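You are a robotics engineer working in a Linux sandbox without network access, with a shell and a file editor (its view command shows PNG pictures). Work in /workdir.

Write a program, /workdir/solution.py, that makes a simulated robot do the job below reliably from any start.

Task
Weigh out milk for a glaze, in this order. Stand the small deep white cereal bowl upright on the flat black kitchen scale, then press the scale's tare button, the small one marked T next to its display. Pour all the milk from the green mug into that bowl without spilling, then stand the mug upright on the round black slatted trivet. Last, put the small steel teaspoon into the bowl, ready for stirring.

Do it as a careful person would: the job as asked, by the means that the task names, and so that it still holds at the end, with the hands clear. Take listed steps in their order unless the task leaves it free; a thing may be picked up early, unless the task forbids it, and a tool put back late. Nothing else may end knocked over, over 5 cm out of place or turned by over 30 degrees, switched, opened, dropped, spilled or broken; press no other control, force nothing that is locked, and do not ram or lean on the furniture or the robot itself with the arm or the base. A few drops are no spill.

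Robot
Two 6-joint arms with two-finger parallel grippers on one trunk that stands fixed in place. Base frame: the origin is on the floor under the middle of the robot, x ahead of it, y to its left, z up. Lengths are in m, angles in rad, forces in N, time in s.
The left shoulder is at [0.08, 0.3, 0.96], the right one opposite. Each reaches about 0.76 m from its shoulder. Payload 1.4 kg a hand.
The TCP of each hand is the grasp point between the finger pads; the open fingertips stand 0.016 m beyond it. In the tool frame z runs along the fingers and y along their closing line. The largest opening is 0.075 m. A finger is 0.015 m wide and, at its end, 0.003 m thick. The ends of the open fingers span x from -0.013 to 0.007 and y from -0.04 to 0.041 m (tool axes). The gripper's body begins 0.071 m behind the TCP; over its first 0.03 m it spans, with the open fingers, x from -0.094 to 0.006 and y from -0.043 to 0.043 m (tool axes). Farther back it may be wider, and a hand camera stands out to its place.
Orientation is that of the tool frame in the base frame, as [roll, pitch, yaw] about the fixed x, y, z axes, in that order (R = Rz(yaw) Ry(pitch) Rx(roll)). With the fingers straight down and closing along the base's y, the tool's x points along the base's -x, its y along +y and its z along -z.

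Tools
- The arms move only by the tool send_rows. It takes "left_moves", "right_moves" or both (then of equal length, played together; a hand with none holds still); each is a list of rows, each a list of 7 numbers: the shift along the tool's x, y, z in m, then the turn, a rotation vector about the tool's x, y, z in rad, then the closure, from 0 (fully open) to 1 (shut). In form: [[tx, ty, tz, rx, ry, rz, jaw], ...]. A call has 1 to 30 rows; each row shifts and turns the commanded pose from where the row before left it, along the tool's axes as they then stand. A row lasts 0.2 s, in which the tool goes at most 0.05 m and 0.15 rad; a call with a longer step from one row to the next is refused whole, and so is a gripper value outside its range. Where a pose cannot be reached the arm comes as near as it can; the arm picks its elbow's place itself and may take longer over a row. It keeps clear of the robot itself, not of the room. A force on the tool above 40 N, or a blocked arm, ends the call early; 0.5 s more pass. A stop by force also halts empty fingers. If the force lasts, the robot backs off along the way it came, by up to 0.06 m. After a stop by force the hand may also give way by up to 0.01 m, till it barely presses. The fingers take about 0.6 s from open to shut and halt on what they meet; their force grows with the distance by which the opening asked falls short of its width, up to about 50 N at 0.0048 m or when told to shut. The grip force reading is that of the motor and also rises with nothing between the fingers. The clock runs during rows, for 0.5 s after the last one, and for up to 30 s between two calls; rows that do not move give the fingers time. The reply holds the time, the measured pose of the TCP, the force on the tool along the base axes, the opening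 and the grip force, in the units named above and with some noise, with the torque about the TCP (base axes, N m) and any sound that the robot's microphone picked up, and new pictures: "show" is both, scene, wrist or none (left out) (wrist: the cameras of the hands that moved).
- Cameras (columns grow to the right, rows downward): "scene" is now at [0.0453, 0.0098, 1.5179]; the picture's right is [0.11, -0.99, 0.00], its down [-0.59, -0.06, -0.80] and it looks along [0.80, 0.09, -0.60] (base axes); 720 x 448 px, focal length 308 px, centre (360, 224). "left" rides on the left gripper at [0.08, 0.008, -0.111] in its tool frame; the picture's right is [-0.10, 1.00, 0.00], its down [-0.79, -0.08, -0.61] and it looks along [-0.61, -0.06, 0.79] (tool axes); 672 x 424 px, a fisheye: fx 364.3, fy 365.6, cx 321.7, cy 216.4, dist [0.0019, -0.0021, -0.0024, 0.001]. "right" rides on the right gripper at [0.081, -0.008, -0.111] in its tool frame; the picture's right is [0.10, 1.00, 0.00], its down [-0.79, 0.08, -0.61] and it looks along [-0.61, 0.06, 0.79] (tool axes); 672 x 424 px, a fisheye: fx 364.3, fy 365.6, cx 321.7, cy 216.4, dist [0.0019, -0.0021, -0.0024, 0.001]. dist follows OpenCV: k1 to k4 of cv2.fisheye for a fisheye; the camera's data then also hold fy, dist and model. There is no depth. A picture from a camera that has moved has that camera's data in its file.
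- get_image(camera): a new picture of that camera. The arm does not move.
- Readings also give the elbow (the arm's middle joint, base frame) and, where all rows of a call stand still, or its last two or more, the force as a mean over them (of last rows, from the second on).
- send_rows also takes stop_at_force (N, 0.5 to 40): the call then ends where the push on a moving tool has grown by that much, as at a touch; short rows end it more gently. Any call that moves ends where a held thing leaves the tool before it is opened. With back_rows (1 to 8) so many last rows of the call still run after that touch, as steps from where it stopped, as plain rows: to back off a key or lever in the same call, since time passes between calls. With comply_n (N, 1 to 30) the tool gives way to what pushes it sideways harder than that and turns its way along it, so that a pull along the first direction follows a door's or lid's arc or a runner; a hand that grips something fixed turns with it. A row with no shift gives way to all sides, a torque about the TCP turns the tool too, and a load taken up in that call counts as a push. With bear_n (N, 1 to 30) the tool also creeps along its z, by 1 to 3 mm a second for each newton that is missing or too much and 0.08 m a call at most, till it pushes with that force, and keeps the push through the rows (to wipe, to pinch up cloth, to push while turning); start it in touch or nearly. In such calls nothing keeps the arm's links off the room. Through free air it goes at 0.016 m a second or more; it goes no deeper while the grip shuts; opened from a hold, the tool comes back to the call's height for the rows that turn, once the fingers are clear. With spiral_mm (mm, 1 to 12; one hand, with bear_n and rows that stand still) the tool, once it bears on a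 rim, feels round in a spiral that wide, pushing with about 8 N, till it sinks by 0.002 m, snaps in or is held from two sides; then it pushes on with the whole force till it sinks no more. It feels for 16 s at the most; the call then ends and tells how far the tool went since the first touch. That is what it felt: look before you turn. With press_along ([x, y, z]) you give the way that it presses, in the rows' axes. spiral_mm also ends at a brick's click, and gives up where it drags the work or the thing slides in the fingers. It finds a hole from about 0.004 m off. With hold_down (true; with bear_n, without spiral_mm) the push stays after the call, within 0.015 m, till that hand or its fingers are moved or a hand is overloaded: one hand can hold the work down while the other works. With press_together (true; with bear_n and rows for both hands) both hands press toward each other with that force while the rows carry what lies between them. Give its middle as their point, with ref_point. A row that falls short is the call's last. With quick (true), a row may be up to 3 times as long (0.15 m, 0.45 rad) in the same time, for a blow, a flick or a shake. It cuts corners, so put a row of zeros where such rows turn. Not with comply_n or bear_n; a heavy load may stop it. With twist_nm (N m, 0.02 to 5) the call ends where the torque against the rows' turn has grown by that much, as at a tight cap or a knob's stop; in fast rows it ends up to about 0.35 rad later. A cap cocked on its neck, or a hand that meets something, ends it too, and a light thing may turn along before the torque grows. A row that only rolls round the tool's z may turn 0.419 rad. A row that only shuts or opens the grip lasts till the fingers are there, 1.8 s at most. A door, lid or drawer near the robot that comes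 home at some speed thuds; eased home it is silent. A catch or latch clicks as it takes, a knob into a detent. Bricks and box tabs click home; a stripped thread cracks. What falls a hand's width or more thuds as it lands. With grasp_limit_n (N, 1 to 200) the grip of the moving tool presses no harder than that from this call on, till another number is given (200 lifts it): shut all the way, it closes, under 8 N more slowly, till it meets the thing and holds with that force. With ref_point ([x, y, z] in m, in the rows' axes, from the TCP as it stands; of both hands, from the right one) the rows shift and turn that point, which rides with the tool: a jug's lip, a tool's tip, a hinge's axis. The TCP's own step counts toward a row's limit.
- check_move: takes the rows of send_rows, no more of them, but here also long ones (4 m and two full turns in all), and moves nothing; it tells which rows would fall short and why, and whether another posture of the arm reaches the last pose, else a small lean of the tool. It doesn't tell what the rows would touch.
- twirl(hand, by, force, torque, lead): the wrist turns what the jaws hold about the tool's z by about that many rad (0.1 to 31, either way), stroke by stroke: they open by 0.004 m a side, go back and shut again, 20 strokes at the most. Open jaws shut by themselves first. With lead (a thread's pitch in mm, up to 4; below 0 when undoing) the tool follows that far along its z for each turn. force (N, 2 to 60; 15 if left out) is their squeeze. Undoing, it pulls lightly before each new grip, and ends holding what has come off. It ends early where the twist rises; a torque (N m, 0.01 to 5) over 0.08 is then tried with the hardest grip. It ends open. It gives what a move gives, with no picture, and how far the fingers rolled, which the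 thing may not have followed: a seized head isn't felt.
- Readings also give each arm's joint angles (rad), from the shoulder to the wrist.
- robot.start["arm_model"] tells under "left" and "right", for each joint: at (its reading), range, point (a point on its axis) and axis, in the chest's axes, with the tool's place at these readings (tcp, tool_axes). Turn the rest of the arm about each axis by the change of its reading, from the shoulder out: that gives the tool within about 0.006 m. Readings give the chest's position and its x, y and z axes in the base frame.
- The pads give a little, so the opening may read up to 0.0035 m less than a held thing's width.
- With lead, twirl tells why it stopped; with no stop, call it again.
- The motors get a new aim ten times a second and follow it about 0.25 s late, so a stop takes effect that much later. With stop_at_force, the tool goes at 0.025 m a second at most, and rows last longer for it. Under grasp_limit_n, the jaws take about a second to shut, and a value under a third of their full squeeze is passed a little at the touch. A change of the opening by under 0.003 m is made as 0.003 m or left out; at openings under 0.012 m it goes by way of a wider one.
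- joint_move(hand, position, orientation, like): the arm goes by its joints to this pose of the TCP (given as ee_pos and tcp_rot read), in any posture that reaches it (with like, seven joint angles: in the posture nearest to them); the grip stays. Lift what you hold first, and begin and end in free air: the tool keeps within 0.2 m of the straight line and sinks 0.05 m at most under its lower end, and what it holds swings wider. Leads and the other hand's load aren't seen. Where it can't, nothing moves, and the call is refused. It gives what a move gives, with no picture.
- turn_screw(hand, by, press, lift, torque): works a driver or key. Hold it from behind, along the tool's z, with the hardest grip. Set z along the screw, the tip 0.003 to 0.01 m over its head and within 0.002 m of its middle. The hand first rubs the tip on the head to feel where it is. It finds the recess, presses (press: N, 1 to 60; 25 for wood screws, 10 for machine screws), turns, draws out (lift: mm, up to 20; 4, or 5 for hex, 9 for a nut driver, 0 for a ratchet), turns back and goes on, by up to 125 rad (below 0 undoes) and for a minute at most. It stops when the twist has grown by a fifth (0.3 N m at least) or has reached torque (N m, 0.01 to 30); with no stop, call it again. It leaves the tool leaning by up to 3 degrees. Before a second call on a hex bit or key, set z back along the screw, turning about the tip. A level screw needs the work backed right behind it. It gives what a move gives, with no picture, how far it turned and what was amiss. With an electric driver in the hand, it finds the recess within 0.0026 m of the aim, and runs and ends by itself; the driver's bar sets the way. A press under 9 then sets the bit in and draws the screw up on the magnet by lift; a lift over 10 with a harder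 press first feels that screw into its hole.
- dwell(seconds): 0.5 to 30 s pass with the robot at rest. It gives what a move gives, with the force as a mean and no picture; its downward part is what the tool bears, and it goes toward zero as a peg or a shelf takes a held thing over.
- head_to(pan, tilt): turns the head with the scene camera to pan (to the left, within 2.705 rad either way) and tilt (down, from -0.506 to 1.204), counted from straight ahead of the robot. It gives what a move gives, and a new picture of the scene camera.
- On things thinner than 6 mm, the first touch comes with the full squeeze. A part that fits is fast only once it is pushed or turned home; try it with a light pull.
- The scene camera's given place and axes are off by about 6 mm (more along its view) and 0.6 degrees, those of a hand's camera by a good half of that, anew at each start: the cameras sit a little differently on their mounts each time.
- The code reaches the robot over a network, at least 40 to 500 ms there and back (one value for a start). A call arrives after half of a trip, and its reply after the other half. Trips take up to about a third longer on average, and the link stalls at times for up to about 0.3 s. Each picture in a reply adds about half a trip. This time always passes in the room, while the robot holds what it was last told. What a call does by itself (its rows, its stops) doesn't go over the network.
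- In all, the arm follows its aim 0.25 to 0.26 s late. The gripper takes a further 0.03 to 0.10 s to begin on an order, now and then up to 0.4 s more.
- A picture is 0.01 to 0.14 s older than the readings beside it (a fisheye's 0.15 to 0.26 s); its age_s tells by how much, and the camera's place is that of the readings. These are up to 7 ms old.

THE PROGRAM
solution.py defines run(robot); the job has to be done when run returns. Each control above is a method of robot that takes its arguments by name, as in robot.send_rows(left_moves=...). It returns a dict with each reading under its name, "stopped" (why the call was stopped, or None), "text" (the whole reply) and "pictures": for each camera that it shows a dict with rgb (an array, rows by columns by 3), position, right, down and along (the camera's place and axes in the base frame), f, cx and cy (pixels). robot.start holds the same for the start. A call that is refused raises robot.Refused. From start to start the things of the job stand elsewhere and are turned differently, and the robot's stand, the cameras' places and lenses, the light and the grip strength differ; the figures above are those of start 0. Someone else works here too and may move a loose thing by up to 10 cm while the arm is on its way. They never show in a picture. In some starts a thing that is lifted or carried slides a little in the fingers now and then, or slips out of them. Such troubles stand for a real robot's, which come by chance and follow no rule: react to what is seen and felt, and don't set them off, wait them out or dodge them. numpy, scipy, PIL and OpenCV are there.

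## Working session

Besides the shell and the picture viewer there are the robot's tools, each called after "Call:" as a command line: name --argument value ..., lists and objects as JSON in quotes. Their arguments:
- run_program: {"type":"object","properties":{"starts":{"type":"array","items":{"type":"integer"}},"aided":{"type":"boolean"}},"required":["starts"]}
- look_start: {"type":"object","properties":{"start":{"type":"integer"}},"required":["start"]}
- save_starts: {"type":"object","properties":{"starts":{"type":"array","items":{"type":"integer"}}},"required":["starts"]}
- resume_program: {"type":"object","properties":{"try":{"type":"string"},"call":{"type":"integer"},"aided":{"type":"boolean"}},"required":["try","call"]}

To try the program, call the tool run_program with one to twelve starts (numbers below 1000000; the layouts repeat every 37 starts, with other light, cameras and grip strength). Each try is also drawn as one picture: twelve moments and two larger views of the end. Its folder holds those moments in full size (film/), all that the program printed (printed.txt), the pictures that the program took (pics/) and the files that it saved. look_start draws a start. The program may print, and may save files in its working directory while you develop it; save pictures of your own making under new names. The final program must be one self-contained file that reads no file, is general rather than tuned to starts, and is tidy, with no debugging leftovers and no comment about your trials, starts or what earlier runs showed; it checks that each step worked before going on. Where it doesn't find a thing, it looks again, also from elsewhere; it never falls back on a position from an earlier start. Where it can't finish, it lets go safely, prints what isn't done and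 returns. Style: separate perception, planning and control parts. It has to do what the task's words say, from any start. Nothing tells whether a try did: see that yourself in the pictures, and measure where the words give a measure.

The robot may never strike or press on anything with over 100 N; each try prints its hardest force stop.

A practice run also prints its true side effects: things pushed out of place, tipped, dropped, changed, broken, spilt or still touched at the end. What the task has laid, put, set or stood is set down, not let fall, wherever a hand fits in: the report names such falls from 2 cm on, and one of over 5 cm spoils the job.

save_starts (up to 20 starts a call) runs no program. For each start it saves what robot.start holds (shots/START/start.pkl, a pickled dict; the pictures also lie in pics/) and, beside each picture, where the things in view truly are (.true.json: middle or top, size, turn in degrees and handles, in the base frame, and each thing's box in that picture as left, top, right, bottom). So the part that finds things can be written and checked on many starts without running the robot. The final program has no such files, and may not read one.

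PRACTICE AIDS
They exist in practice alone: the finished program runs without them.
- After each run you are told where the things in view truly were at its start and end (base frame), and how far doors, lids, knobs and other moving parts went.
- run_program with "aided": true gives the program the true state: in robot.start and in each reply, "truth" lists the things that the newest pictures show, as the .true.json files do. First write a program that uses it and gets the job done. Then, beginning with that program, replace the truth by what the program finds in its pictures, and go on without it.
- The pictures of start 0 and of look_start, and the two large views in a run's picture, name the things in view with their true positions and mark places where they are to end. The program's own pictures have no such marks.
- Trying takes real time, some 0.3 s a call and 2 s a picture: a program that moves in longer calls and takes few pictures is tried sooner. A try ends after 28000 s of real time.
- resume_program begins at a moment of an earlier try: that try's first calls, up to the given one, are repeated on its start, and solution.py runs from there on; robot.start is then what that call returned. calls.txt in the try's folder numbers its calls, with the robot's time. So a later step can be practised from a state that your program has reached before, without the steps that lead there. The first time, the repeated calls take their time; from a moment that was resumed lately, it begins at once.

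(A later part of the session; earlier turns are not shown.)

```bash
cd /workdir; cat src/a_base.py src/e_ctl.py
```

```text
"""Weigh out milk for a glaze.

The left arm stands the bowl on the scale and presses tare. The right arm turns the mug until it can
take it by the handle, pours the milk and stands the mug on the trivet. The left arm then lays the
teaspoon into the bowl. Each step is checked, and begun afresh after a setback.

Parts: geometry, perception, planning, control, and the job that strings them together.
"""

from itertools import product

import cv2
import numpy as np
from scipy.spatial.transform import Rotation

rad = np.radians
UP = np.array([0.0, 0.0, 1.0])
SIDES = ("left", "right")
OUTLINED = ("scale", "trivet", "bowl", "mug")

# Sizes of the things (m). A thing's frame lies in the middle of its foot.
TABLE_Z = 0.88
BOWL_R, BOWL_H = 0.075, 0.068
BOWL_WALL = np.array([[0.030, 0.0], [0.053, 0.018], [0.063, 0.032], [0.070, 0.050], [0.075, 0.068]])
SCALE_W, SCALE_D, SCALE_H = 0.169, 0.2195, 0.018
DISPLAY_AT, DISPLAY_W, DISPLAY_D = np.array([0.0, -0.0856, SCALE_H]), 0.0604, 0.025
BUTTON = np.array([0.055, -0.0858, 0.021])
MUG_R, MUG_H = 0.039, 0.095
MUG_HANDLE = np.array([[0.043, 0, 0.077], [0.052, 0, 0.083], [0.061, 0, 0.080], [0.068, 0, 0.071],
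                       [0.072, 0, 0.058], [0.070, 0, 0.045], [0.064, 0, 0.034], [0.055, 0, 0.024],
                       [0.045, 0, 0.019]])
TRIVET_R, TRIVET_H = 0.090, 0.018
FOOT_R = {"bowl": 0.030, "mug": 0.036, "spoon": 0.0}
# Along the spoon, from the end of its handle to its tip: place, half width and height.
SPOON = 0.001 * np.array([[-70, 2, 2], [-62, 5, 2], [-40, 4.7, 3.5], [-20, 3.5, 7.5], [0, 2.5, 11], [18, 1.8, 13],
                          [24, 3, 12], [30, 10, 11], [38, 13.5, 10], [47, 14.5, 10], [56, 13, 10], [64, 9, 10],
                          [70, 2, 10]])

# The hand, in tool axes.
FULL_OPENING = 0.075
FINGER_EDGE = 0.001 * np.array([[3, 24.5, -50], [3, 21, -40], [3, 12.6, -20], [3, 8.6, -10], [3, 6.2, 0],
                                [3, 3.7, 14], [3, 2.5, 17.5], [2, 0, 17.5], [-13, 0, 12], [-23, 0, 0],
                                [-35, 0, -20], [-46, 0, -36], [-50, 0, -50]])


class Setback(Exception):
    """Something did not go as planned, and the step has to be begun afresh."""


# ======================================================================================
# Geometry
# ======================================================================================

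def norm(v):
    return float(np.linalg.norm(v))


def unit(v):
    return np.asarray(v, float) / norm(v)


def wrap(angle):
    return (angle + np.pi) % (2 * np.pi) - np.pi


def turn(vector):
    return Rotation.from_rotvec(vector).as_matrix()


def turn_of(matrix):
    return Rotation.from_matrix(matrix).as_rotvec()


def heading(angle):
    return np.array([np.cos(angle), np.sin(angle), 0.0])


def azimuth(v):
    return float(np.arctan2(v[1], v[0]))


def arc(radius, z, start, end, count, closed=False):
    a = np.linspace(start, end, count, endpoint=not closed)
    return np.column_stack([radius * np.cos(a), radius * np.sin(a), np.full(count, z)])


def circle(radius, z, count):
    return arc(radius, z, 0, 2 * np.pi, count, closed=True)


def spread(points, count, closed=True):
    """Evenly spaced points along a polyline."""
    points = np.vstack([points, points[:1]]) if closed else np.asarray(points)
    s = np.r_[0, np.cumsum(np.linalg.norm(np.diff(points, axis=0), axis=1))]
    t = (np.arange(count) + 0.5) / count * s[-1]
    return np.column_stack([np.interp(t, s, column) for column in points.T])


def rounded_rectangle(width, depth, corner, z):
    signs = [(1, 1), (-1, 1), (-1, -1), (1, -1)]
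    return np.vstack([arc(corner, z, k * np.pi / 2, (k + 1) * np.pi / 2, 7)
                      + [sx * (width / 2 - corner), sy * (depth / 2 - corner), 0]
                      for k, (sx, sy) in enumerate(signs)])


class Pose:
    """A rigid transform. Twists are six numbers in base axes: a turn, then a shift."""

    def __init__(self, p, R=None):
        self.p = np.array(p, float)
        self.R = np.eye(3) if R is None else np.array(R, float)

    def __matmul__(self, other):
        if isinstance(other, Pose):
            return Pose(self.p + self.R @ other.p, self.R @ other.R)
        return np.asarray(other) @ self.R.T + self.p

    def inverse(self):
        return Pose(-self.R.T @ self.p, self.R.T)

    def shifted(self, shift):
        return Pose(self.p + shift, self.R)

    def turned(self, vector, about):
        Q = turn(vector)
        return Pose(about + Q @ (self.p - about), Q @ self.R)

    def twisted(self, twist):
        return Pose(self.p + twist[3:], turn(twist[:3]) @ self.R)

    def twist_to(self, other):
        return np.r_[turn_of(other.R @ self.R.T), other.p - self.p]

    def toward(self, other, share):
        return self.twisted(share * self.twist_to(other))

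    @property
    def yaw(self):
        return azimuth(self.R[:, 0])

    @property
    def tilt(self):
        return float(np.arccos(np.clip(self.R[2, 2], -1, 1)))


def upright(p, yaw=0.0):
    return Pose(p, turn(UP * yaw))


def tool_at(p, bearing, pitch, roll=0.0, point=(0, 0, 0)):
    """The tool pose with `point` (tool axes) at p and the fingers along `bearing`, `pitch`
    below level. With no roll they close sideways and the camera hangs below them."""
    z = np.cos(pitch) * heading(bearing) - np.sin(pitch) * UP
    y = heading(bearing + np.pi / 2)
    R = np.column_stack([np.cross(y, z), y, z]) @ turn([0, 0, roll])
    return Pose(p - R @ np.asarray(point, float), R)


def distance_to(name, pose, points):
    """How far points lie outside a thing, taken as a simple solid."""
    if name == "handle":
        return np.linalg.norm(points[..., None, :] - pose @ MUG_HANDLE, axis=-1).min(-1) - 0.007
    x, y, z = np.moveaxis(pose.inverse() @ points, -1, 0)
    if name == "scale":
        aside, top = np.maximum(np.abs(x) - SCALE_W / 2, np.abs(y) - SCALE_D / 2), SCALE_H
    elif name == "bowl":
        aside, top = np.hypot(x, y) - np.interp(z, BOWL_WALL[:, 1], BOWL_WALL[:, 0]), BOWL_H
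    elif name == "trivet":
        aside, top = np.hypot(x, y) - TRIVET_R, TRIVET_H
    elif name == "mug":
        aside, top = np.hypot(x, y) - MUG_R, MUG_H
    else:
        aside, top = np.hypot(np.maximum(np.abs(x) - 0.056, 0), y) - SPOON[:, 1].max(), SPOON[:, 2].max()
    beyond = np.maximum(z - top, -z)
    return np.where((aside > 0) & (beyond > 0), np.hypot(aside, beyond), np.maximum(aside, beyond))


class Kinematics:
    """Closed-form model of one arm, with its measures taken from the robot's own arm model."""

    MOVING = [0, 1, 3, 4, 5, 6]

    def __init__(self, start, side):
        model = start["arm_model"][side]
        at, points, self.limits = (np.array(model[key])[self.MOVING] for key in ("at", "point", "range"))
        self.sign = 1 if side == "left" else -1
        self.base = np.array(start["chest position"]) + [points[0, 0], points[0, 1], points[1, 2]]
        upper, fore = points[2] - points[1], points[3] - points[2]
        self.offset = norm((points[1] - points[0])[:2])
        self.upper, self.fore = norm(upper), norm(fore)
        self.straight = at[2] - np.arccos(unit(upper) @ unit(fore))
        in_tool = (points - model["tcp"]) @ np.array(model["tool_axes"]).T
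        self.wrist = np.array([in_tool[5, 0], 0.0, in_tool[4, 2]])
        self.link = in_tool[4, 2] - in_tool[3, 2]

    def chain(self, q):
        """Shoulder, elbow, wrist joint and wrist centre, then the tool's pose."""
        out = heading(-self.sign * q[0])
        pitch = q[1] + q[2] + q[3]

        def leaning(angle):
            return np.sin(angle) * out + np.cos(angle) * UP

        joints = self.base + np.cumsum([self.offset * out, self.upper * leaning(q[1]),
                                        self.fore * leaning(q[1] + q[2] - self.straight),
                                        self.link * leaning(pitch)], axis=0)
        swing, roll = self.sign * (q[4] - np.pi / 2), -self.sign * q[5]
        z = np.cos(swing) * leaning(pitch) + np.sin(swing) * np.array([-out[1], out[0], 0.0])
        x = leaning(pitch + np.pi / 2)
        y = np.cross(z, x)
        c, s = np.cos(roll), np.sin(roll)
        R = np.column_stack([c * x + s * y, c * y - s * x, z])
        return joints, Pose(joints[3] - R @ self.wrist, R)

    def pose(self, q):
        return self.chain(q)[1]

    def solve(self, pose):
        """The joint angles, and how much farther the arm could stretch (below 0: out of reach)."""
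        centre = pose @ self.wrist - self.base
        bearing = azimuth(centre)
        out, side = heading(bearing), heading(bearing + np.pi / 2)
        z = pose.R[:, 2]
        pitch = wrap(np.arctan2(z @ out, z[2]) - np.pi / 2) + np.pi / 2
        swing = np.arcsin(np.clip(z @ side, -1, 1))
        r = centre @ out - self.offset - self.link * np.sin(pitch)
        h = centre[2] - self.link * np.cos(pitch)
        span = np.hypot(r, h)
        bend = np.arccos(np.clip((span ** 2 - self.upper ** 2 - self.fore ** 2)
                                 / (2 * self.upper * self.fore), -1, 1))
        lift = np.arctan2(r, h) - np.arctan2(self.fore * np.sin(bend), self.upper + self.fore * np.cos(bend))
        x = np.cos(pitch) * out - np.sin(pitch) * UP
        roll = np.arctan2(z @ np.cross(x, pose.R[:, 0]), pose.R[:, 0] @ x)
        q = np.array([-self.sign * bearing, lift, bend + self.straight, pitch - lift - bend - self.straight,
                      np.pi / 2 + self.sign * swing, -self.sign * roll])
        return q, self.upper + self.fore - span

    def room(self, q):
        """The least angle that is left to a joint's end."""
        return min(np.min(q - self.limits[:, 0]), np.min(self.limits[:, 1] - q))

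    def jacobian(self, q):
        joints, tool = self.chain(q)
        out = heading(-self.sign * q[0])
        side = np.array([-out[1], out[0], 0.0])
        pitch = q[1] + q[2] + q[3]
        axes = np.array([-self.sign * UP, side, side, side,
                         self.sign * (np.sin(pitch) * UP - np.cos(pitch) * out), -self.sign * tool.R[:, 2]])
        origins = np.vstack([self.base, joints, joints[3]])
        return np.vstack([axes.T, np.cross(axes, tool.p - origins).T])

    def bearing(self, p):
        return azimuth(p - self.base)

    def distance(self, p):
        return norm((p - self.base)[:2])


def read_pose(reply, side):
    return Pose(reply[side + "_ee_pos"], Rotation.from_euler("xyz", reply[side + "_tcp_rot"]).as_matrix())


def read_joints(reply, side):
    return np.array(reply[side + "_joint angles"])[Kinematics.MOVING]


# ======================================================================================
# Control
# ======================================================================================

class Link:
    """The robot, with its newest readings and the sounds heard so far."""

    def __init__(self, robot):
        self.robot, self.reply, self.sounds = robot, robot.start, []
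        self.halted = False

    def call(self, tool, **arguments):
        try:
            reply = getattr(self.robot, tool)(**arguments)
        except self.robot.Refused as refusal:
            self.halted = True
            raise Setback(f"{tool} was refused: {refusal}") from refusal
        self.sounds.append(reply.get("heard") or "")
        self.reply = {**self.reply, **reply}
        if reply.get("stopped"):
            self.halted = True
            raise Setback(f"{tool} was stopped: {reply['stopped']}")


class Arm:
    """Moves one hand through true poses. The joints are soft and stick, so the command leads the
    aim by the friction, by the sag under a load, and by whatever else the readings show."""

    FRICTION = rad([0.15, 0.8, 0.65, 0.5, 0.33, 0.33])
    SOFTNESS = 1 / np.array([80, 80, 80, 10, 10, 10])
    BENDING = np.array([0, -0.5, 1, -0.5, 0, 0])
    LEAST_BEND = 0.24
    ROW_TIME = 0.2
    HEAVY, LANDING = 2.5, 0.008

    def __init__(self, side, link, belief):
        self.side, self.link, self.belief = side, link, belief
        self.plan = Planner(side, belief)
        self.kinematics = self.plan.kinematics
        self.closure, self.opened = 0.0, FULL_OPENING
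        self.weight, self.weight_at = 0.0, np.zeros(3)
        self.catch_up()

    def catch_up(self):
        """Start from the readings, as after a stop: the command is then where the joints would be without load."""
        self.aim = self.kinematics.solve(read_pose(self.link.reply, self.side))[0]
        self.weight = max(self.weight, 0.0)
        self.command = self.kinematics.pose(self.aim - self.weight * self.sag(self.aim))
        self.lead, self.bias = np.zeros(6), np.zeros(6)
        self.parked = False

    def lose_load(self):
        """Go on without a load that has left the fingers: the hand has then risen to its command."""
        self.aim, self.weight = self.kinematics.solve(self.command)[0], 0.0
        self.lead, self.bias = np.zeros(6), np.zeros(6)

    def anchor(self):
        """Give the present command outright, so that rows again start from a known one."""
        self.link.call("joint_move", hand=self.side, position=self.command.p.tolist(),
                       orientation=Rotation.from_matrix(self.command.R).as_euler("xyz").tolist())

    @property
    def opening(self):
        return self.link.reply[self.side + "_opening"]

    @property
    def pose(self):
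        """Where the hand truly is."""
        return self.belief.hand(self.side)

    @property
    def aimed(self):
        """Where the hand is meant to be."""
        return self.plan.pose_at(self.aim)

    def sag(self, q):
        """How far the joints give for each newton that the hand carries."""
        lever = self.kinematics.pose(q).R @ self.weight_at
        return self.SOFTNESS * (self.kinematics.jacobian(q).T @ np.r_[np.cross(lever, -UP), -UP])

    def weigh(self):
        """The load on the hand, reckoned from how far the joints hang from their aim. How the elbow
        is bent is left out, since that hardly moves the hand when the arm is stretched."""
        patterns = np.column_stack([self.sag(self.aim), self.BENDING]) / self.FRICTION[:, None]
        hang = (read_joints(self.link.reply, self.side) - self.aim - self.bias) / self.FRICTION
        return float(np.clip(self.weight + np.linalg.lstsq(patterns, hang, rcond=None)[0][0], 2.2, 5.5))

    def rows_through(self, path, weight=None, rows_each=1):
        """Rows along a path of joint angles, over which the load made up for changes to `weight`."""
        rows = []
        weights = np.linspace(self.weight, self.weight if weight is None else weight, len(path) + 1)[1:]
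        for q, self.weight in zip(path, weights):
            self.lead = np.clip(self.lead + 3 * (q - self.aim), -self.FRICTION, self.FRICTION)
            self.bias *= np.exp(-norm(q - self.aim) / 0.5)
            self.aim = q
            motors = q + self.lead + self.bias - self.weight * self.sag(q)
            motors += max(self.kinematics.straight + self.LEAST_BEND - motors[2], 0) * self.BENDING
            motors = np.clip(motors, *(self.kinematics.limits + [0.01, -0.01]).T)
            origin, goal = self.command, self.kinematics.pose(motors)
            twist = origin.twist_to(goal)
            count = rows_each + int(max(norm(twist[:3]) / 0.145, norm(twist[3:]) / 0.048))
            for k in range(1, count + 1):
                target = origin.toward(goal, k / count)
                step = self.command.inverse() @ target
                rows.append([*step.p.tolist(), *turn_of(step.R).tolist(), self.closure])
                self.command = target
        return rows

    def send(self, rows, **options):
        for first in range(0, len(rows), 30):
            self.link.call("send_rows", **{self.side + "_moves": rows[first:first + 30]}, **options)

    def follow(self, pose_at, speed, turn_rate, in_joints=False, weight=None):
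        """Follow a path, given as a function of the share done, with a gentle start and end. A heavy load
        comes to rest from above: after a rise it hangs so far under the command that it passes for blocked."""
        weight = self.weight if weight is None else weight
        as_pose = self.kinematics.pose if in_joints else (lambda pose: pose)
        probes = [as_pose(pose_at(share)) for share in np.linspace(0, 1, 9)]
        twists = np.array([a.twist_to(b) for a, b in zip(probes, probes[1:])])
        seconds = max(np.linalg.norm(twists[:, 3:], axis=1).sum() / speed,
                      np.linalg.norm(twists[:, :3], axis=1).sum() / turn_rate, abs(weight - self.weight) / 2.5)
        count = int(np.ceil(seconds / self.ROW_TIME)) + 1
        pace = np.minimum(np.minimum(np.arange(count) + 0.7, np.arange(count)[::-1] + 0.7), 3.0)
        shares = np.cumsum(pace) / pace.sum()
        path, landing = [pose_at(share) for share in shares], []
        if weight > self.HEAVY and path[-1].p[2] > probes[-3].p[2] - 0.002:
            landing = [path[-1].shifted(share * self.LANDING * UP) for share in (0.85, 0.55, 0.25, 0.0)]
            path = [pose.shifted(share * self.LANDING * UP) for pose, share in zip(path, shares)]
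        if not in_joints:
            path, landing = ([self.plan.joints(self.plan.pulled_in(pose))[0] for pose in part] for part in (path, landing))
        self.parked = False
        self.send(self.rows_through(path, weight) + self.rows_through(landing))

    def line(self, goal, speed=0.07, turn_rate=0.4, weight=None):
        origin = self.aimed
        self.follow(lambda share: origin.toward(goal, share), speed, turn_rate, weight=weight)

    def travel(self, goal, speed=0.17):
        """Go to a pose by the joints, round whatever stands in the way."""
        for stop in self.plan.route(self.aimed, goal, self.opening):
            origin, target = self.aim, self.plan.joints(stop)[0]
            self.follow(lambda share: origin + share * (target - origin), speed, 3.3 * speed, in_joints=True)

    def carry(self, goal):
        """Go to a pose along straight lines, which keep the load level."""
        for stop in self.plan.route(self.aimed, goal, self.opening, level=True):
            self.line(stop, weight=self.weigh())

    def settle(self, goal, tolerance=0.002):
        """Creep until the readings put the hand at the goal; each try may miss it by a little more."""
        goal = self.plan.pulled_in(goal)
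        for allowed in tolerance * np.array([1.0, 1.3, 2.0, 2.5]):
            twist = self.pose.twist_to(goal)
            if norm(twist[3:]) < allowed and norm(twist[:3]) < 12 * allowed:
                break
            target = self.plan.joints(goal)[0]
            J = self.kinematics.jacobian(target) * np.array([0.15] * 3 + [1.0] * 3)[:, None]
            error = np.linalg.solve(J.T @ J + 0.015 ** 2 * np.eye(6), J.T @ np.r_[0.15 * twist[:3], twist[3:]])
            reverse = (error * self.lead < 0) & (np.abs(error) > 0.003)
            self.bias += np.clip(error - (target - self.aim), -0.03, 0.03)
            self.lead = np.where(reverse, -0.4 * self.lead, self.lead)
            self.send(self.rows_through([target], rows_each=3))

    def expect_load(self, at):
        self.weight_at = self.aimed.inverse() @ at

    def bear(self, weight):
        """Where the hand is, take up a light load; below 0 the hand presses down."""
        self.line(self.aimed, weight=weight)

    def grip(self, opening, force=200):
        self.closure = float(np.clip(1 - opening / FULL_OPENING, 0, 1))
        self.send([[0.0] * 6 + [self.closure]] * 2, grasp_limit_n=force)

    def open(self, opening):
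        """Set the opening that the fingers come with, and go back to when they let go."""
        self.opened = opening
        self.grip(opening)

    def park(self):
        if not self.parked:
            self.travel(self.plan.parking())
            self.anchor()
            self.parked = True
```

```bash
cd /workdir; cat src/f_job.py
```

```text
# ======================================================================================
# The job
# ======================================================================================

class Job:
    """The steps of the job. Each starts from what is seen and held, so it can be begun afresh."""

    TRIES = 8
    WORKPLACE = (0.42, 0.92, -0.55, 0.65)
    HEAD_POSES = ((0.05, 0.78), (0.35, 0.66), (-0.25, 0.66))
    HELD_BETWEEN = {"bowl": (0.003, 0.018), "mug": (0.007, 0.02), "spoon": (0.0006, 0.016)}
    LONGEST_SLIDE = 0.024
    POURING_RATE = rad(25)
    SPOON_HOVER = 0.002
    ZERO_WIDTH = 0.535

    def __init__(self, robot):
        self.link = Link(robot)
        self.belief = Belief(self.link)
        self.left, self.right = self.arms = [Arm(side, self.link, self.belief) for side in SIDES]
        self.taken_from = {}

    # ---- looking

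    def snap(self, source):
        self.link.call("get_image", camera=source)
        return self.belief.take(source)

    def outlooks(self):
        """Pictures of the table from one place after another."""
        for pan, tilt in self.HEAD_POSES:
            self.link.call("head_to", pan=pan, tilt=tilt)
            yield self.belief.take("scene")
        self.link.call("head_to", pan=self.HEAD_POSES[0][0], tilt=self.HEAD_POSES[0][1])
        for arm in self.arms:
            if not self.belief.carried(arm.side):
                arm.travel(tool_at(arm.kinematics.base + [0.34, -0.12 * arm.kinematics.sign, 0.1], 0.0, rad(68)))
                yield self.snap(arm.side)
                arm.park()

    def survey(self, *needed):
        """Look over the table until the things that are needed have been seen. Whatever has been
        moved is searched for near its last place first."""
        belief, seen = self.belief, set(self.belief.carrier)
        for picture in self.outlooks():
            supports = belief.update(picture)
            for name in (*OUTLINED, "spoon"):
                if name in seen or (supports.get(name) or 0) >= belief.SUPPORTED:
                    seen.add(name)
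                elif name in needed or supports.get(name) is not None:
                    near = [region_round(belief.thing(name).p, 0.14)] if belief.knows(name) else []
                    if any(belief.locate(picture, name, region) for region in near + [self.WORKPLACE]):
                        seen.add(name)
            if seen.issuperset(needed):
                return
        raise Setback("cannot find the " + " and the ".join(sorted(set(needed) - seen)))

    def look(self, arm, *needed, fingers=False):
        """Correct the belief by a picture from the hand, and by one from the head if it holds something.
        A thing that is needed and has been moved is searched for; if it has gone far, plans are void."""
        belief, load = self.belief, self.belief.carried(arm.side)
        if load:
            self.check_hold(arm)
        pictures = [self.snap(arm.side)]
        if fingers:
            belief.fit_fingers(pictures[0])
        supports = [belief.update(pictures[0])]
        if load and needed:
            pictures.append(self.snap("scene"))
            supports.append(belief.update(pictures[1]))
        for name in needed:
            shown, place = [support[name] for support in supports if support[name] is not None], belief.thing(name).p
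            if shown and max(shown) < belief.SUPPORTED:
                found = any(belief.locate(picture, name, region_round(place, 0.12)) for picture in pictures)
                if not found or norm(belief.thing(name).p - place) > 0.025:
                    raise Setback(f"the {name} is not where it was")
        return pictures[0]

    def view(self, arm, name, pitch, swing=0, roll=0, point=(0, 0, 0)):
        """Look at a point of a thing from close by (angles in degrees)."""
        arm.travel(arm.plan.viewpoint(self.belief.thing(name) @ point, rad(pitch), rad(swing), rad(roll)))
        return self.look(arm, name, fingers=True)

    def scale_shows_zero(self, arm):
        """Read the display with a free hand's camera, and take that hand away again."""
        for pitch, swing, roll in ((68, 0, 0), (50, -15, 60), (50, 15, -60)):
            width = display_width(self.belief, self.view(arm, "scale", pitch, swing, roll, DISPLAY_AT))
            if width is not None:
                arm.park()
                return width < self.ZERO_WIDTH
        raise Setback("cannot read the scale's display")

    def spoon_lies_in_bowl(self):
        arm = self.left
        shows = any(steel_in_bowl(self.belief, self.view(arm, "bowl", *outlook, point=(0, 0, 0.05))) > 0.008
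                    for outlook in ((50, -20, 70), (50, 20, -70)))
        arm.park()
        return shows

    def find_handle(self, arm):
        """Look at the mug from several sides until it is plain where its handle points."""
        votes = 0
        for count, outlook in enumerate(((45, 30, -75), (45, -30, 75), (55, 0, 0), (35, 50, -75), (35, -50, 75))):
            votes = votes + handle_votes(self.belief, self.view(arm, "mug", *outlook, point=(0, 0, 0.04)))
            if count and handle_yaw(votes) is not None:
                return self.belief.turn_to("mug", handle_yaw(votes))
        raise Setback("cannot see the mug's handle")

    def stands_on(self, name, base, within):
        offset = self.belief.thing(name).p - self.belief.thing(base).p
        return name not in self.belief.carrier and norm(offset[:2]) < within and offset[2] > 0.01

    # ---- handling

    def holds(self, arm):
        load = self.belief.carried(arm.side)
        return load is not None and self.HELD_BETWEEN[load][0] < arm.opening < self.HELD_BETWEEN[load][1]

    def holds_well(self, arm):
        return self.holds(arm) and self.belief.slide(self.belief.carried(arm.side)) < self.LONGEST_SLIDE

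    def check_hold(self, arm):
        if not self.holds(arm):
            raise Setback(f"the {self.belief.carried(arm.side)} is not in the fingers")

    def reach_for(self, arm, name, grasp, opening):
        """Bring the open fingers round a thing, by a grasp that is given in the thing's frame."""
        def goal(share):
            return stood_off(self.belief.thing(name) @ grasp, share)

        arm.open(opening)
        arm.travel(goal(1.0))
        arm.settle(goal(1.0), 0.005)
        self.look(arm, name)
        arm.line(goal(0.22), speed=0.04)
        arm.settle(goal(0.22))
        self.look(arm, name)
        arm.line(goal(0.0), speed=0.015)
        arm.settle(goal(0.0), 0.0015)

    def lift(self, arm, name, weight):
        """Shut the fingers on a thing and raise it a little."""
        self.taken_from[name] = pose = self.belief.thing(name)
        arm.grip(0.0)
        self.belief.put(name, pose, arm.side)
        self.check_hold(arm)
        arm.expect_load(pose.p + 0.04 * UP)
        raised = arm.plan.pulled_in(arm.aimed.shifted(0.035 * UP), LOADED_SLACK if weight else 0.005)
        arm.line(raised, speed=0.025, weight=weight)
        self.check_hold(arm)

    def set_down(self, arm, name, spot, *base):
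        """Stand the held thing on a spot, which is given as a function of the belief."""
        self.look(arm, *base)
        arm.carry(plan_set_down(arm.plan, name, spot()).shifted(0.02 * UP))
        self.look(arm, *base)
        goal = plan_set_down(arm.plan, name, spot())
        arm.line(goal.shifted(0.008 * UP), speed=0.03)
        arm.line(goal.shifted(-0.003 * UP), speed=0.015)
        self.let_go(arm)
        self.withdraw(arm)

    def put_back(self, arm):
        load = self.belief.carried(arm.side)
        self.set_down(arm, load, lambda: self.taken_from[load].p)

    def let_go(self, arm):
        """Hand the load over to what lies under it, and open the fingers."""
        load = self.belief.carried(arm.side)
        if load:
            pose = self.belief.thing(load)
            self.belief.put(load, upright(np.r_[pose.p[:2], self.belief.height_under(pose.p)], pose.yaw))
        if arm.weight:
            arm.bear(0.0)
        arm.grip(arm.opened)

    def withdraw(self, arm):
        arm.line(stood_off(arm.aimed), speed=0.03)
        arm.park()
        arm.open(FULL_OPENING)

    def turn_mug(self, arm):
        """Pinch the mug's wall and turn it on the table, with most of its weight taken off."""
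        pinch, goal = plan_mug_turn(arm.plan)
        self.reach_for(arm, "mug", pinch, MUG_OPENING)
        mug, hand = self.belief.thing("mug"), arm.aimed
        for opening in (0.03, 0.02, 0.0):
            arm.grip(opening, force=35)
        if arm.opening > 0.002:
            arm.expect_load(mug.p + 0.04 * UP)
            arm.bear(2.3)
            arm.follow(lambda share: mug.toward(goal, share) @ mug.inverse() @ hand, 0.035, 0.28)
        self.belief.put("mug", goal if arm.opening > 0.002 else mug)
        self.let_go(arm)
        arm.line(stood_off(arm.aimed), speed=0.03)

    def take_mug(self):
        """Take the mug by its handle, after turning it as often as that asks."""
        arm = self.right
        for _ in range(7):
            self.find_handle(arm)
            mug = self.belief.thing("mug")
            grasp = plan_handle_grasp(arm.plan, mug)
            if grasp:
                self.reach_for(arm, "mug", grasp, MUG_OPENING)
                for opening in (0.03, 0.02):
                    arm.grip(opening)
                if self.belief.locate(self.snap(arm.side), "mug", region_round(mug.p, 0.05)):
                    self.belief.turn_to("mug", azimuth(arm.pose.p - self.belief.thing("mug").p))
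                return self.lift(arm, "mug", 3.7)
            self.turn_mug(arm)
        raise Setback("the mug's handle does not come round")

    # ---- the steps

    def stand_bowl(self):
        arm = self.left
        if not self.holds(arm):
            self.survey(*OUTLINED, "spoon")
            if self.stands_on("bowl", "scale", 0.045):
                return
            self.view(arm, "scale", 60)
            self.view(arm, "bowl", 65, -15, -50)
            self.reach_for(arm, "bowl", plan_bowl_grasp(arm.plan, bowl_spot(self.belief)), BOWL_OPENING)
            self.lift(arm, "bowl", 3.0)
        self.set_down(arm, "bowl", lambda: bowl_spot(self.belief), "scale")
        self.survey("bowl", "scale")
        if not self.stands_on("bowl", "scale", 0.045):
            raise Setback("the bowl does not stand on the scale")

    def press_tare(self):
        side, press = plan_press([arm.plan for arm in self.arms])
        arm = self.arms[SIDES.index(side)]

        def above(height):
            return (self.belief.thing("scale") @ press).shifted(height * UP)

        self.view(arm, "scale", 55, 0, -60, DISPLAY_AT)
        arm.open(0.0)
        arm.travel(stood_off(above(0.01), 0.7))
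        self.look(arm, "scale")
        arm.line(above(0.012), speed=0.03)
        arm.settle(above(0.012))
        self.look(arm, "scale")
        arm.settle(above(0.01))
        self.link.sounds.clear()
        arm.line(above(-0.003), speed=0.02)
        arm.expect_load(arm.aimed @ FINGERTIP)
        for force in (1.5, 3.0, 4.5):
            if not any("click" in sound for sound in self.link.sounds):
                arm.bear(-force)
        arm.line(stood_off(above(0.003)), speed=0.03, weight=0.0)
        if not self.scale_shows_zero(arm):
            raise Setback("the scale does not show zero")
        arm.open(FULL_OPENING)

    def pour_milk(self):
        arm = self.right
        if self.holds(arm) and not self.holds_well(arm):
            self.put_back(arm)
        if not self.holds(arm):
            self.survey("bowl", "mug")
            self.take_mug()

        def check_grasp(*needed):
            self.look(arm, *needed)
            if not self.holds_well(arm):
                raise Setback("the mug has slid too far in the fingers")

        def tip(start, end, turn_rate, poured=0.0):
            arm.follow(lambda share: pour.pose(start + share * (end - start)), 0.15 * turn_rate + 0.01, turn_rate,
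                       weight=arm.weigh() - poured)

        check_grasp("bowl")
        pour = Pour(arm.plan, self.belief.in_hand("mug"))
        arm.carry(pour.pose(0.0))
        check_grasp("bowl")
        for start, end in ((0.0, Pour.READY / 2), (Pour.READY / 2, Pour.READY)):
            tip(start, end, 0.25)
            check_grasp("bowl")
        # A slow trickle would run down the outside of the mug, so the milk goes out in one sweep.
        tip(Pour.READY, Pour.TOP, self.POURING_RATE, poured=0.6)
        self.link.call("dwell", seconds=3.0)
        self.look(arm)
        emptied = self.belief.thing("mug").tilt > rad(105)
        tip(Pour.TOP, 0.0, 0.5)
        arm.carry(plan_set_down(arm.plan, "mug", self.taken_from["mug"].p).shifted(0.025 * UP))
        if self.scale_shows_zero(self.left) or not emptied:
            raise Setback("the milk has not all gone into the bowl")

    def stand_mug(self):
        arm = self.right
        if not self.holds(arm):
            self.survey("mug", "trivet")
            if self.stands_on("mug", "trivet", 0.04):
                return
            self.take_mug()
        self.set_down(arm, "mug", lambda: self.belief.thing("trivet") @ (TRIVET_H * UP), "trivet")
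        self.survey("mug", "trivet")
        if not self.stands_on("mug", "trivet", 0.04):
            raise Setback("the mug does not stand on the trivet")

    def take_spoon(self):
        """The fingers shut just above the table, since one that drags on it may catch on its edge."""
        arm, belief = self.left, self.belief

        def hovering(height, opening=SPOON_OPENING):
            pose = belief.thing("spoon") @ grasp
            return pose.shifted((abs(pose.R[2, 1]) * opening / 2 + height) * UP)

        self.survey("spoon", "bowl")
        arm.travel(belief.thing("spoon") @ plan_spoon_grasp(arm.plan).shifted([0.04, 0, 0.045]))
        if not belief.locate(self.look(arm, fingers=True), "spoon", region_round(belief.thing("spoon").p, 0.075)):
            raise Setback("the spoon is not where it was")
        grasp = plan_spoon_grasp(arm.plan)
        arm.open(SPOON_OPENING)
        arm.line(hovering(0.018), speed=0.05)
        arm.settle(hovering(0.018))
        arm.line(hovering(self.SPOON_HOVER), speed=0.015)
        for opening in (SPOON_OPENING, 0.018):
            arm.grip(opening)
            arm.settle(hovering(self.SPOON_HOVER, opening), 0.001)
        self.lift(arm, "spoon", 0.0)

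    def lay_spoon(self):
        arm = self.left
        if not self.holds(arm):
            if "spoon" in self.taken_from and self.spoon_lies_in_bowl():
                return
            self.take_spoon()
        rest = plan_spoon_rest(arm.plan)

        def above(height):
            return (self.belief.thing("bowl") @ rest).shifted(height * UP)

        arm.travel(above(0.075), speed=0.1)
        self.look(arm, "bowl")
        arm.line(above(0.028), speed=0.04)
        arm.settle(above(0.028), 0.003)
        self.look(arm, "bowl")
        arm.line(above(0.0), speed=0.02)
        arm.open(SPOON_RELEASE)
        self.belief.forget("spoon")
        arm.line(arm.aimed.shifted(-0.04 * arm.aimed.R[:, 2]), speed=0.02)
        if not self.spoon_lies_in_bowl():
            raise Setback("the spoon does not lie in the bowl")

    # ---- going through with it

    def recover(self):
        """Raise full hands a little, take empty ones out of the way, and see how things now stand."""
        halted, self.link.halted = self.link.halted, False
        for arm in self.arms:
            if self.belief.carried(arm.side) and arm.weight and not self.holds(arm):
                arm.lose_load()
            if halted:
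                arm.catch_up()
        for arm in self.arms:
            if self.holds(arm) and halted:
                arm.line(arm.aimed.shifted(0.025 * UP), speed=0.03)
                arm.anchor()
            elif not self.holds(arm) and not arm.parked:
                self.let_go(arm)
                self.withdraw(arm)
        self.survey()

    def attempt(self, step):
        """Try a step until it has worked; returns whether it has."""
        for count in range(self.TRIES):
            try:
                if count:
                    self.recover()
                step()
                return True
            except Setback as setback:
                print(f"Setback: {setback}.")
        return False

    def put_all_back(self):
        for arm in filter(self.holds, self.arms):
            self.put_back(arm)

    def put_all_down(self):
        """Lower whatever is still held onto what lies under it, and take the hands away."""
        for arm in filter(self.holds, self.arms):
            load = self.belief.carried(arm.side)
            gap = self.belief.gaps(thing_spheres(load, self.belief.thing(load))[:, :3]).min()
            arm.line(arm.aimed.shifted(-max(gap, 0.0) * UP), speed=0.02)
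            self.let_go(arm)
        self.recover()

    def begin(self):
        for arm in self.arms:
            arm.park()

    def do(self):
        steps = [("move the arms out of view", self.begin),
                 ("stand the bowl on the scale", self.stand_bowl),
                 ("press tare", self.press_tare),
                 ("pour the milk into the bowl", self.pour_milk),
                 ("stand the mug on the trivet", self.stand_mug),
                 ("put the teaspoon into the bowl", self.lay_spoon)]
        while steps and self.attempt(steps[0][1]):
            steps.pop(0)
        if steps:
            self.attempt(self.recover)
            self.attempt(self.put_all_back)
            self.attempt(self.put_all_down)
            print("Not done: " + "; ".join(name for name, _ in steps) + ".")


def run(robot):
    Job(robot).do()
```

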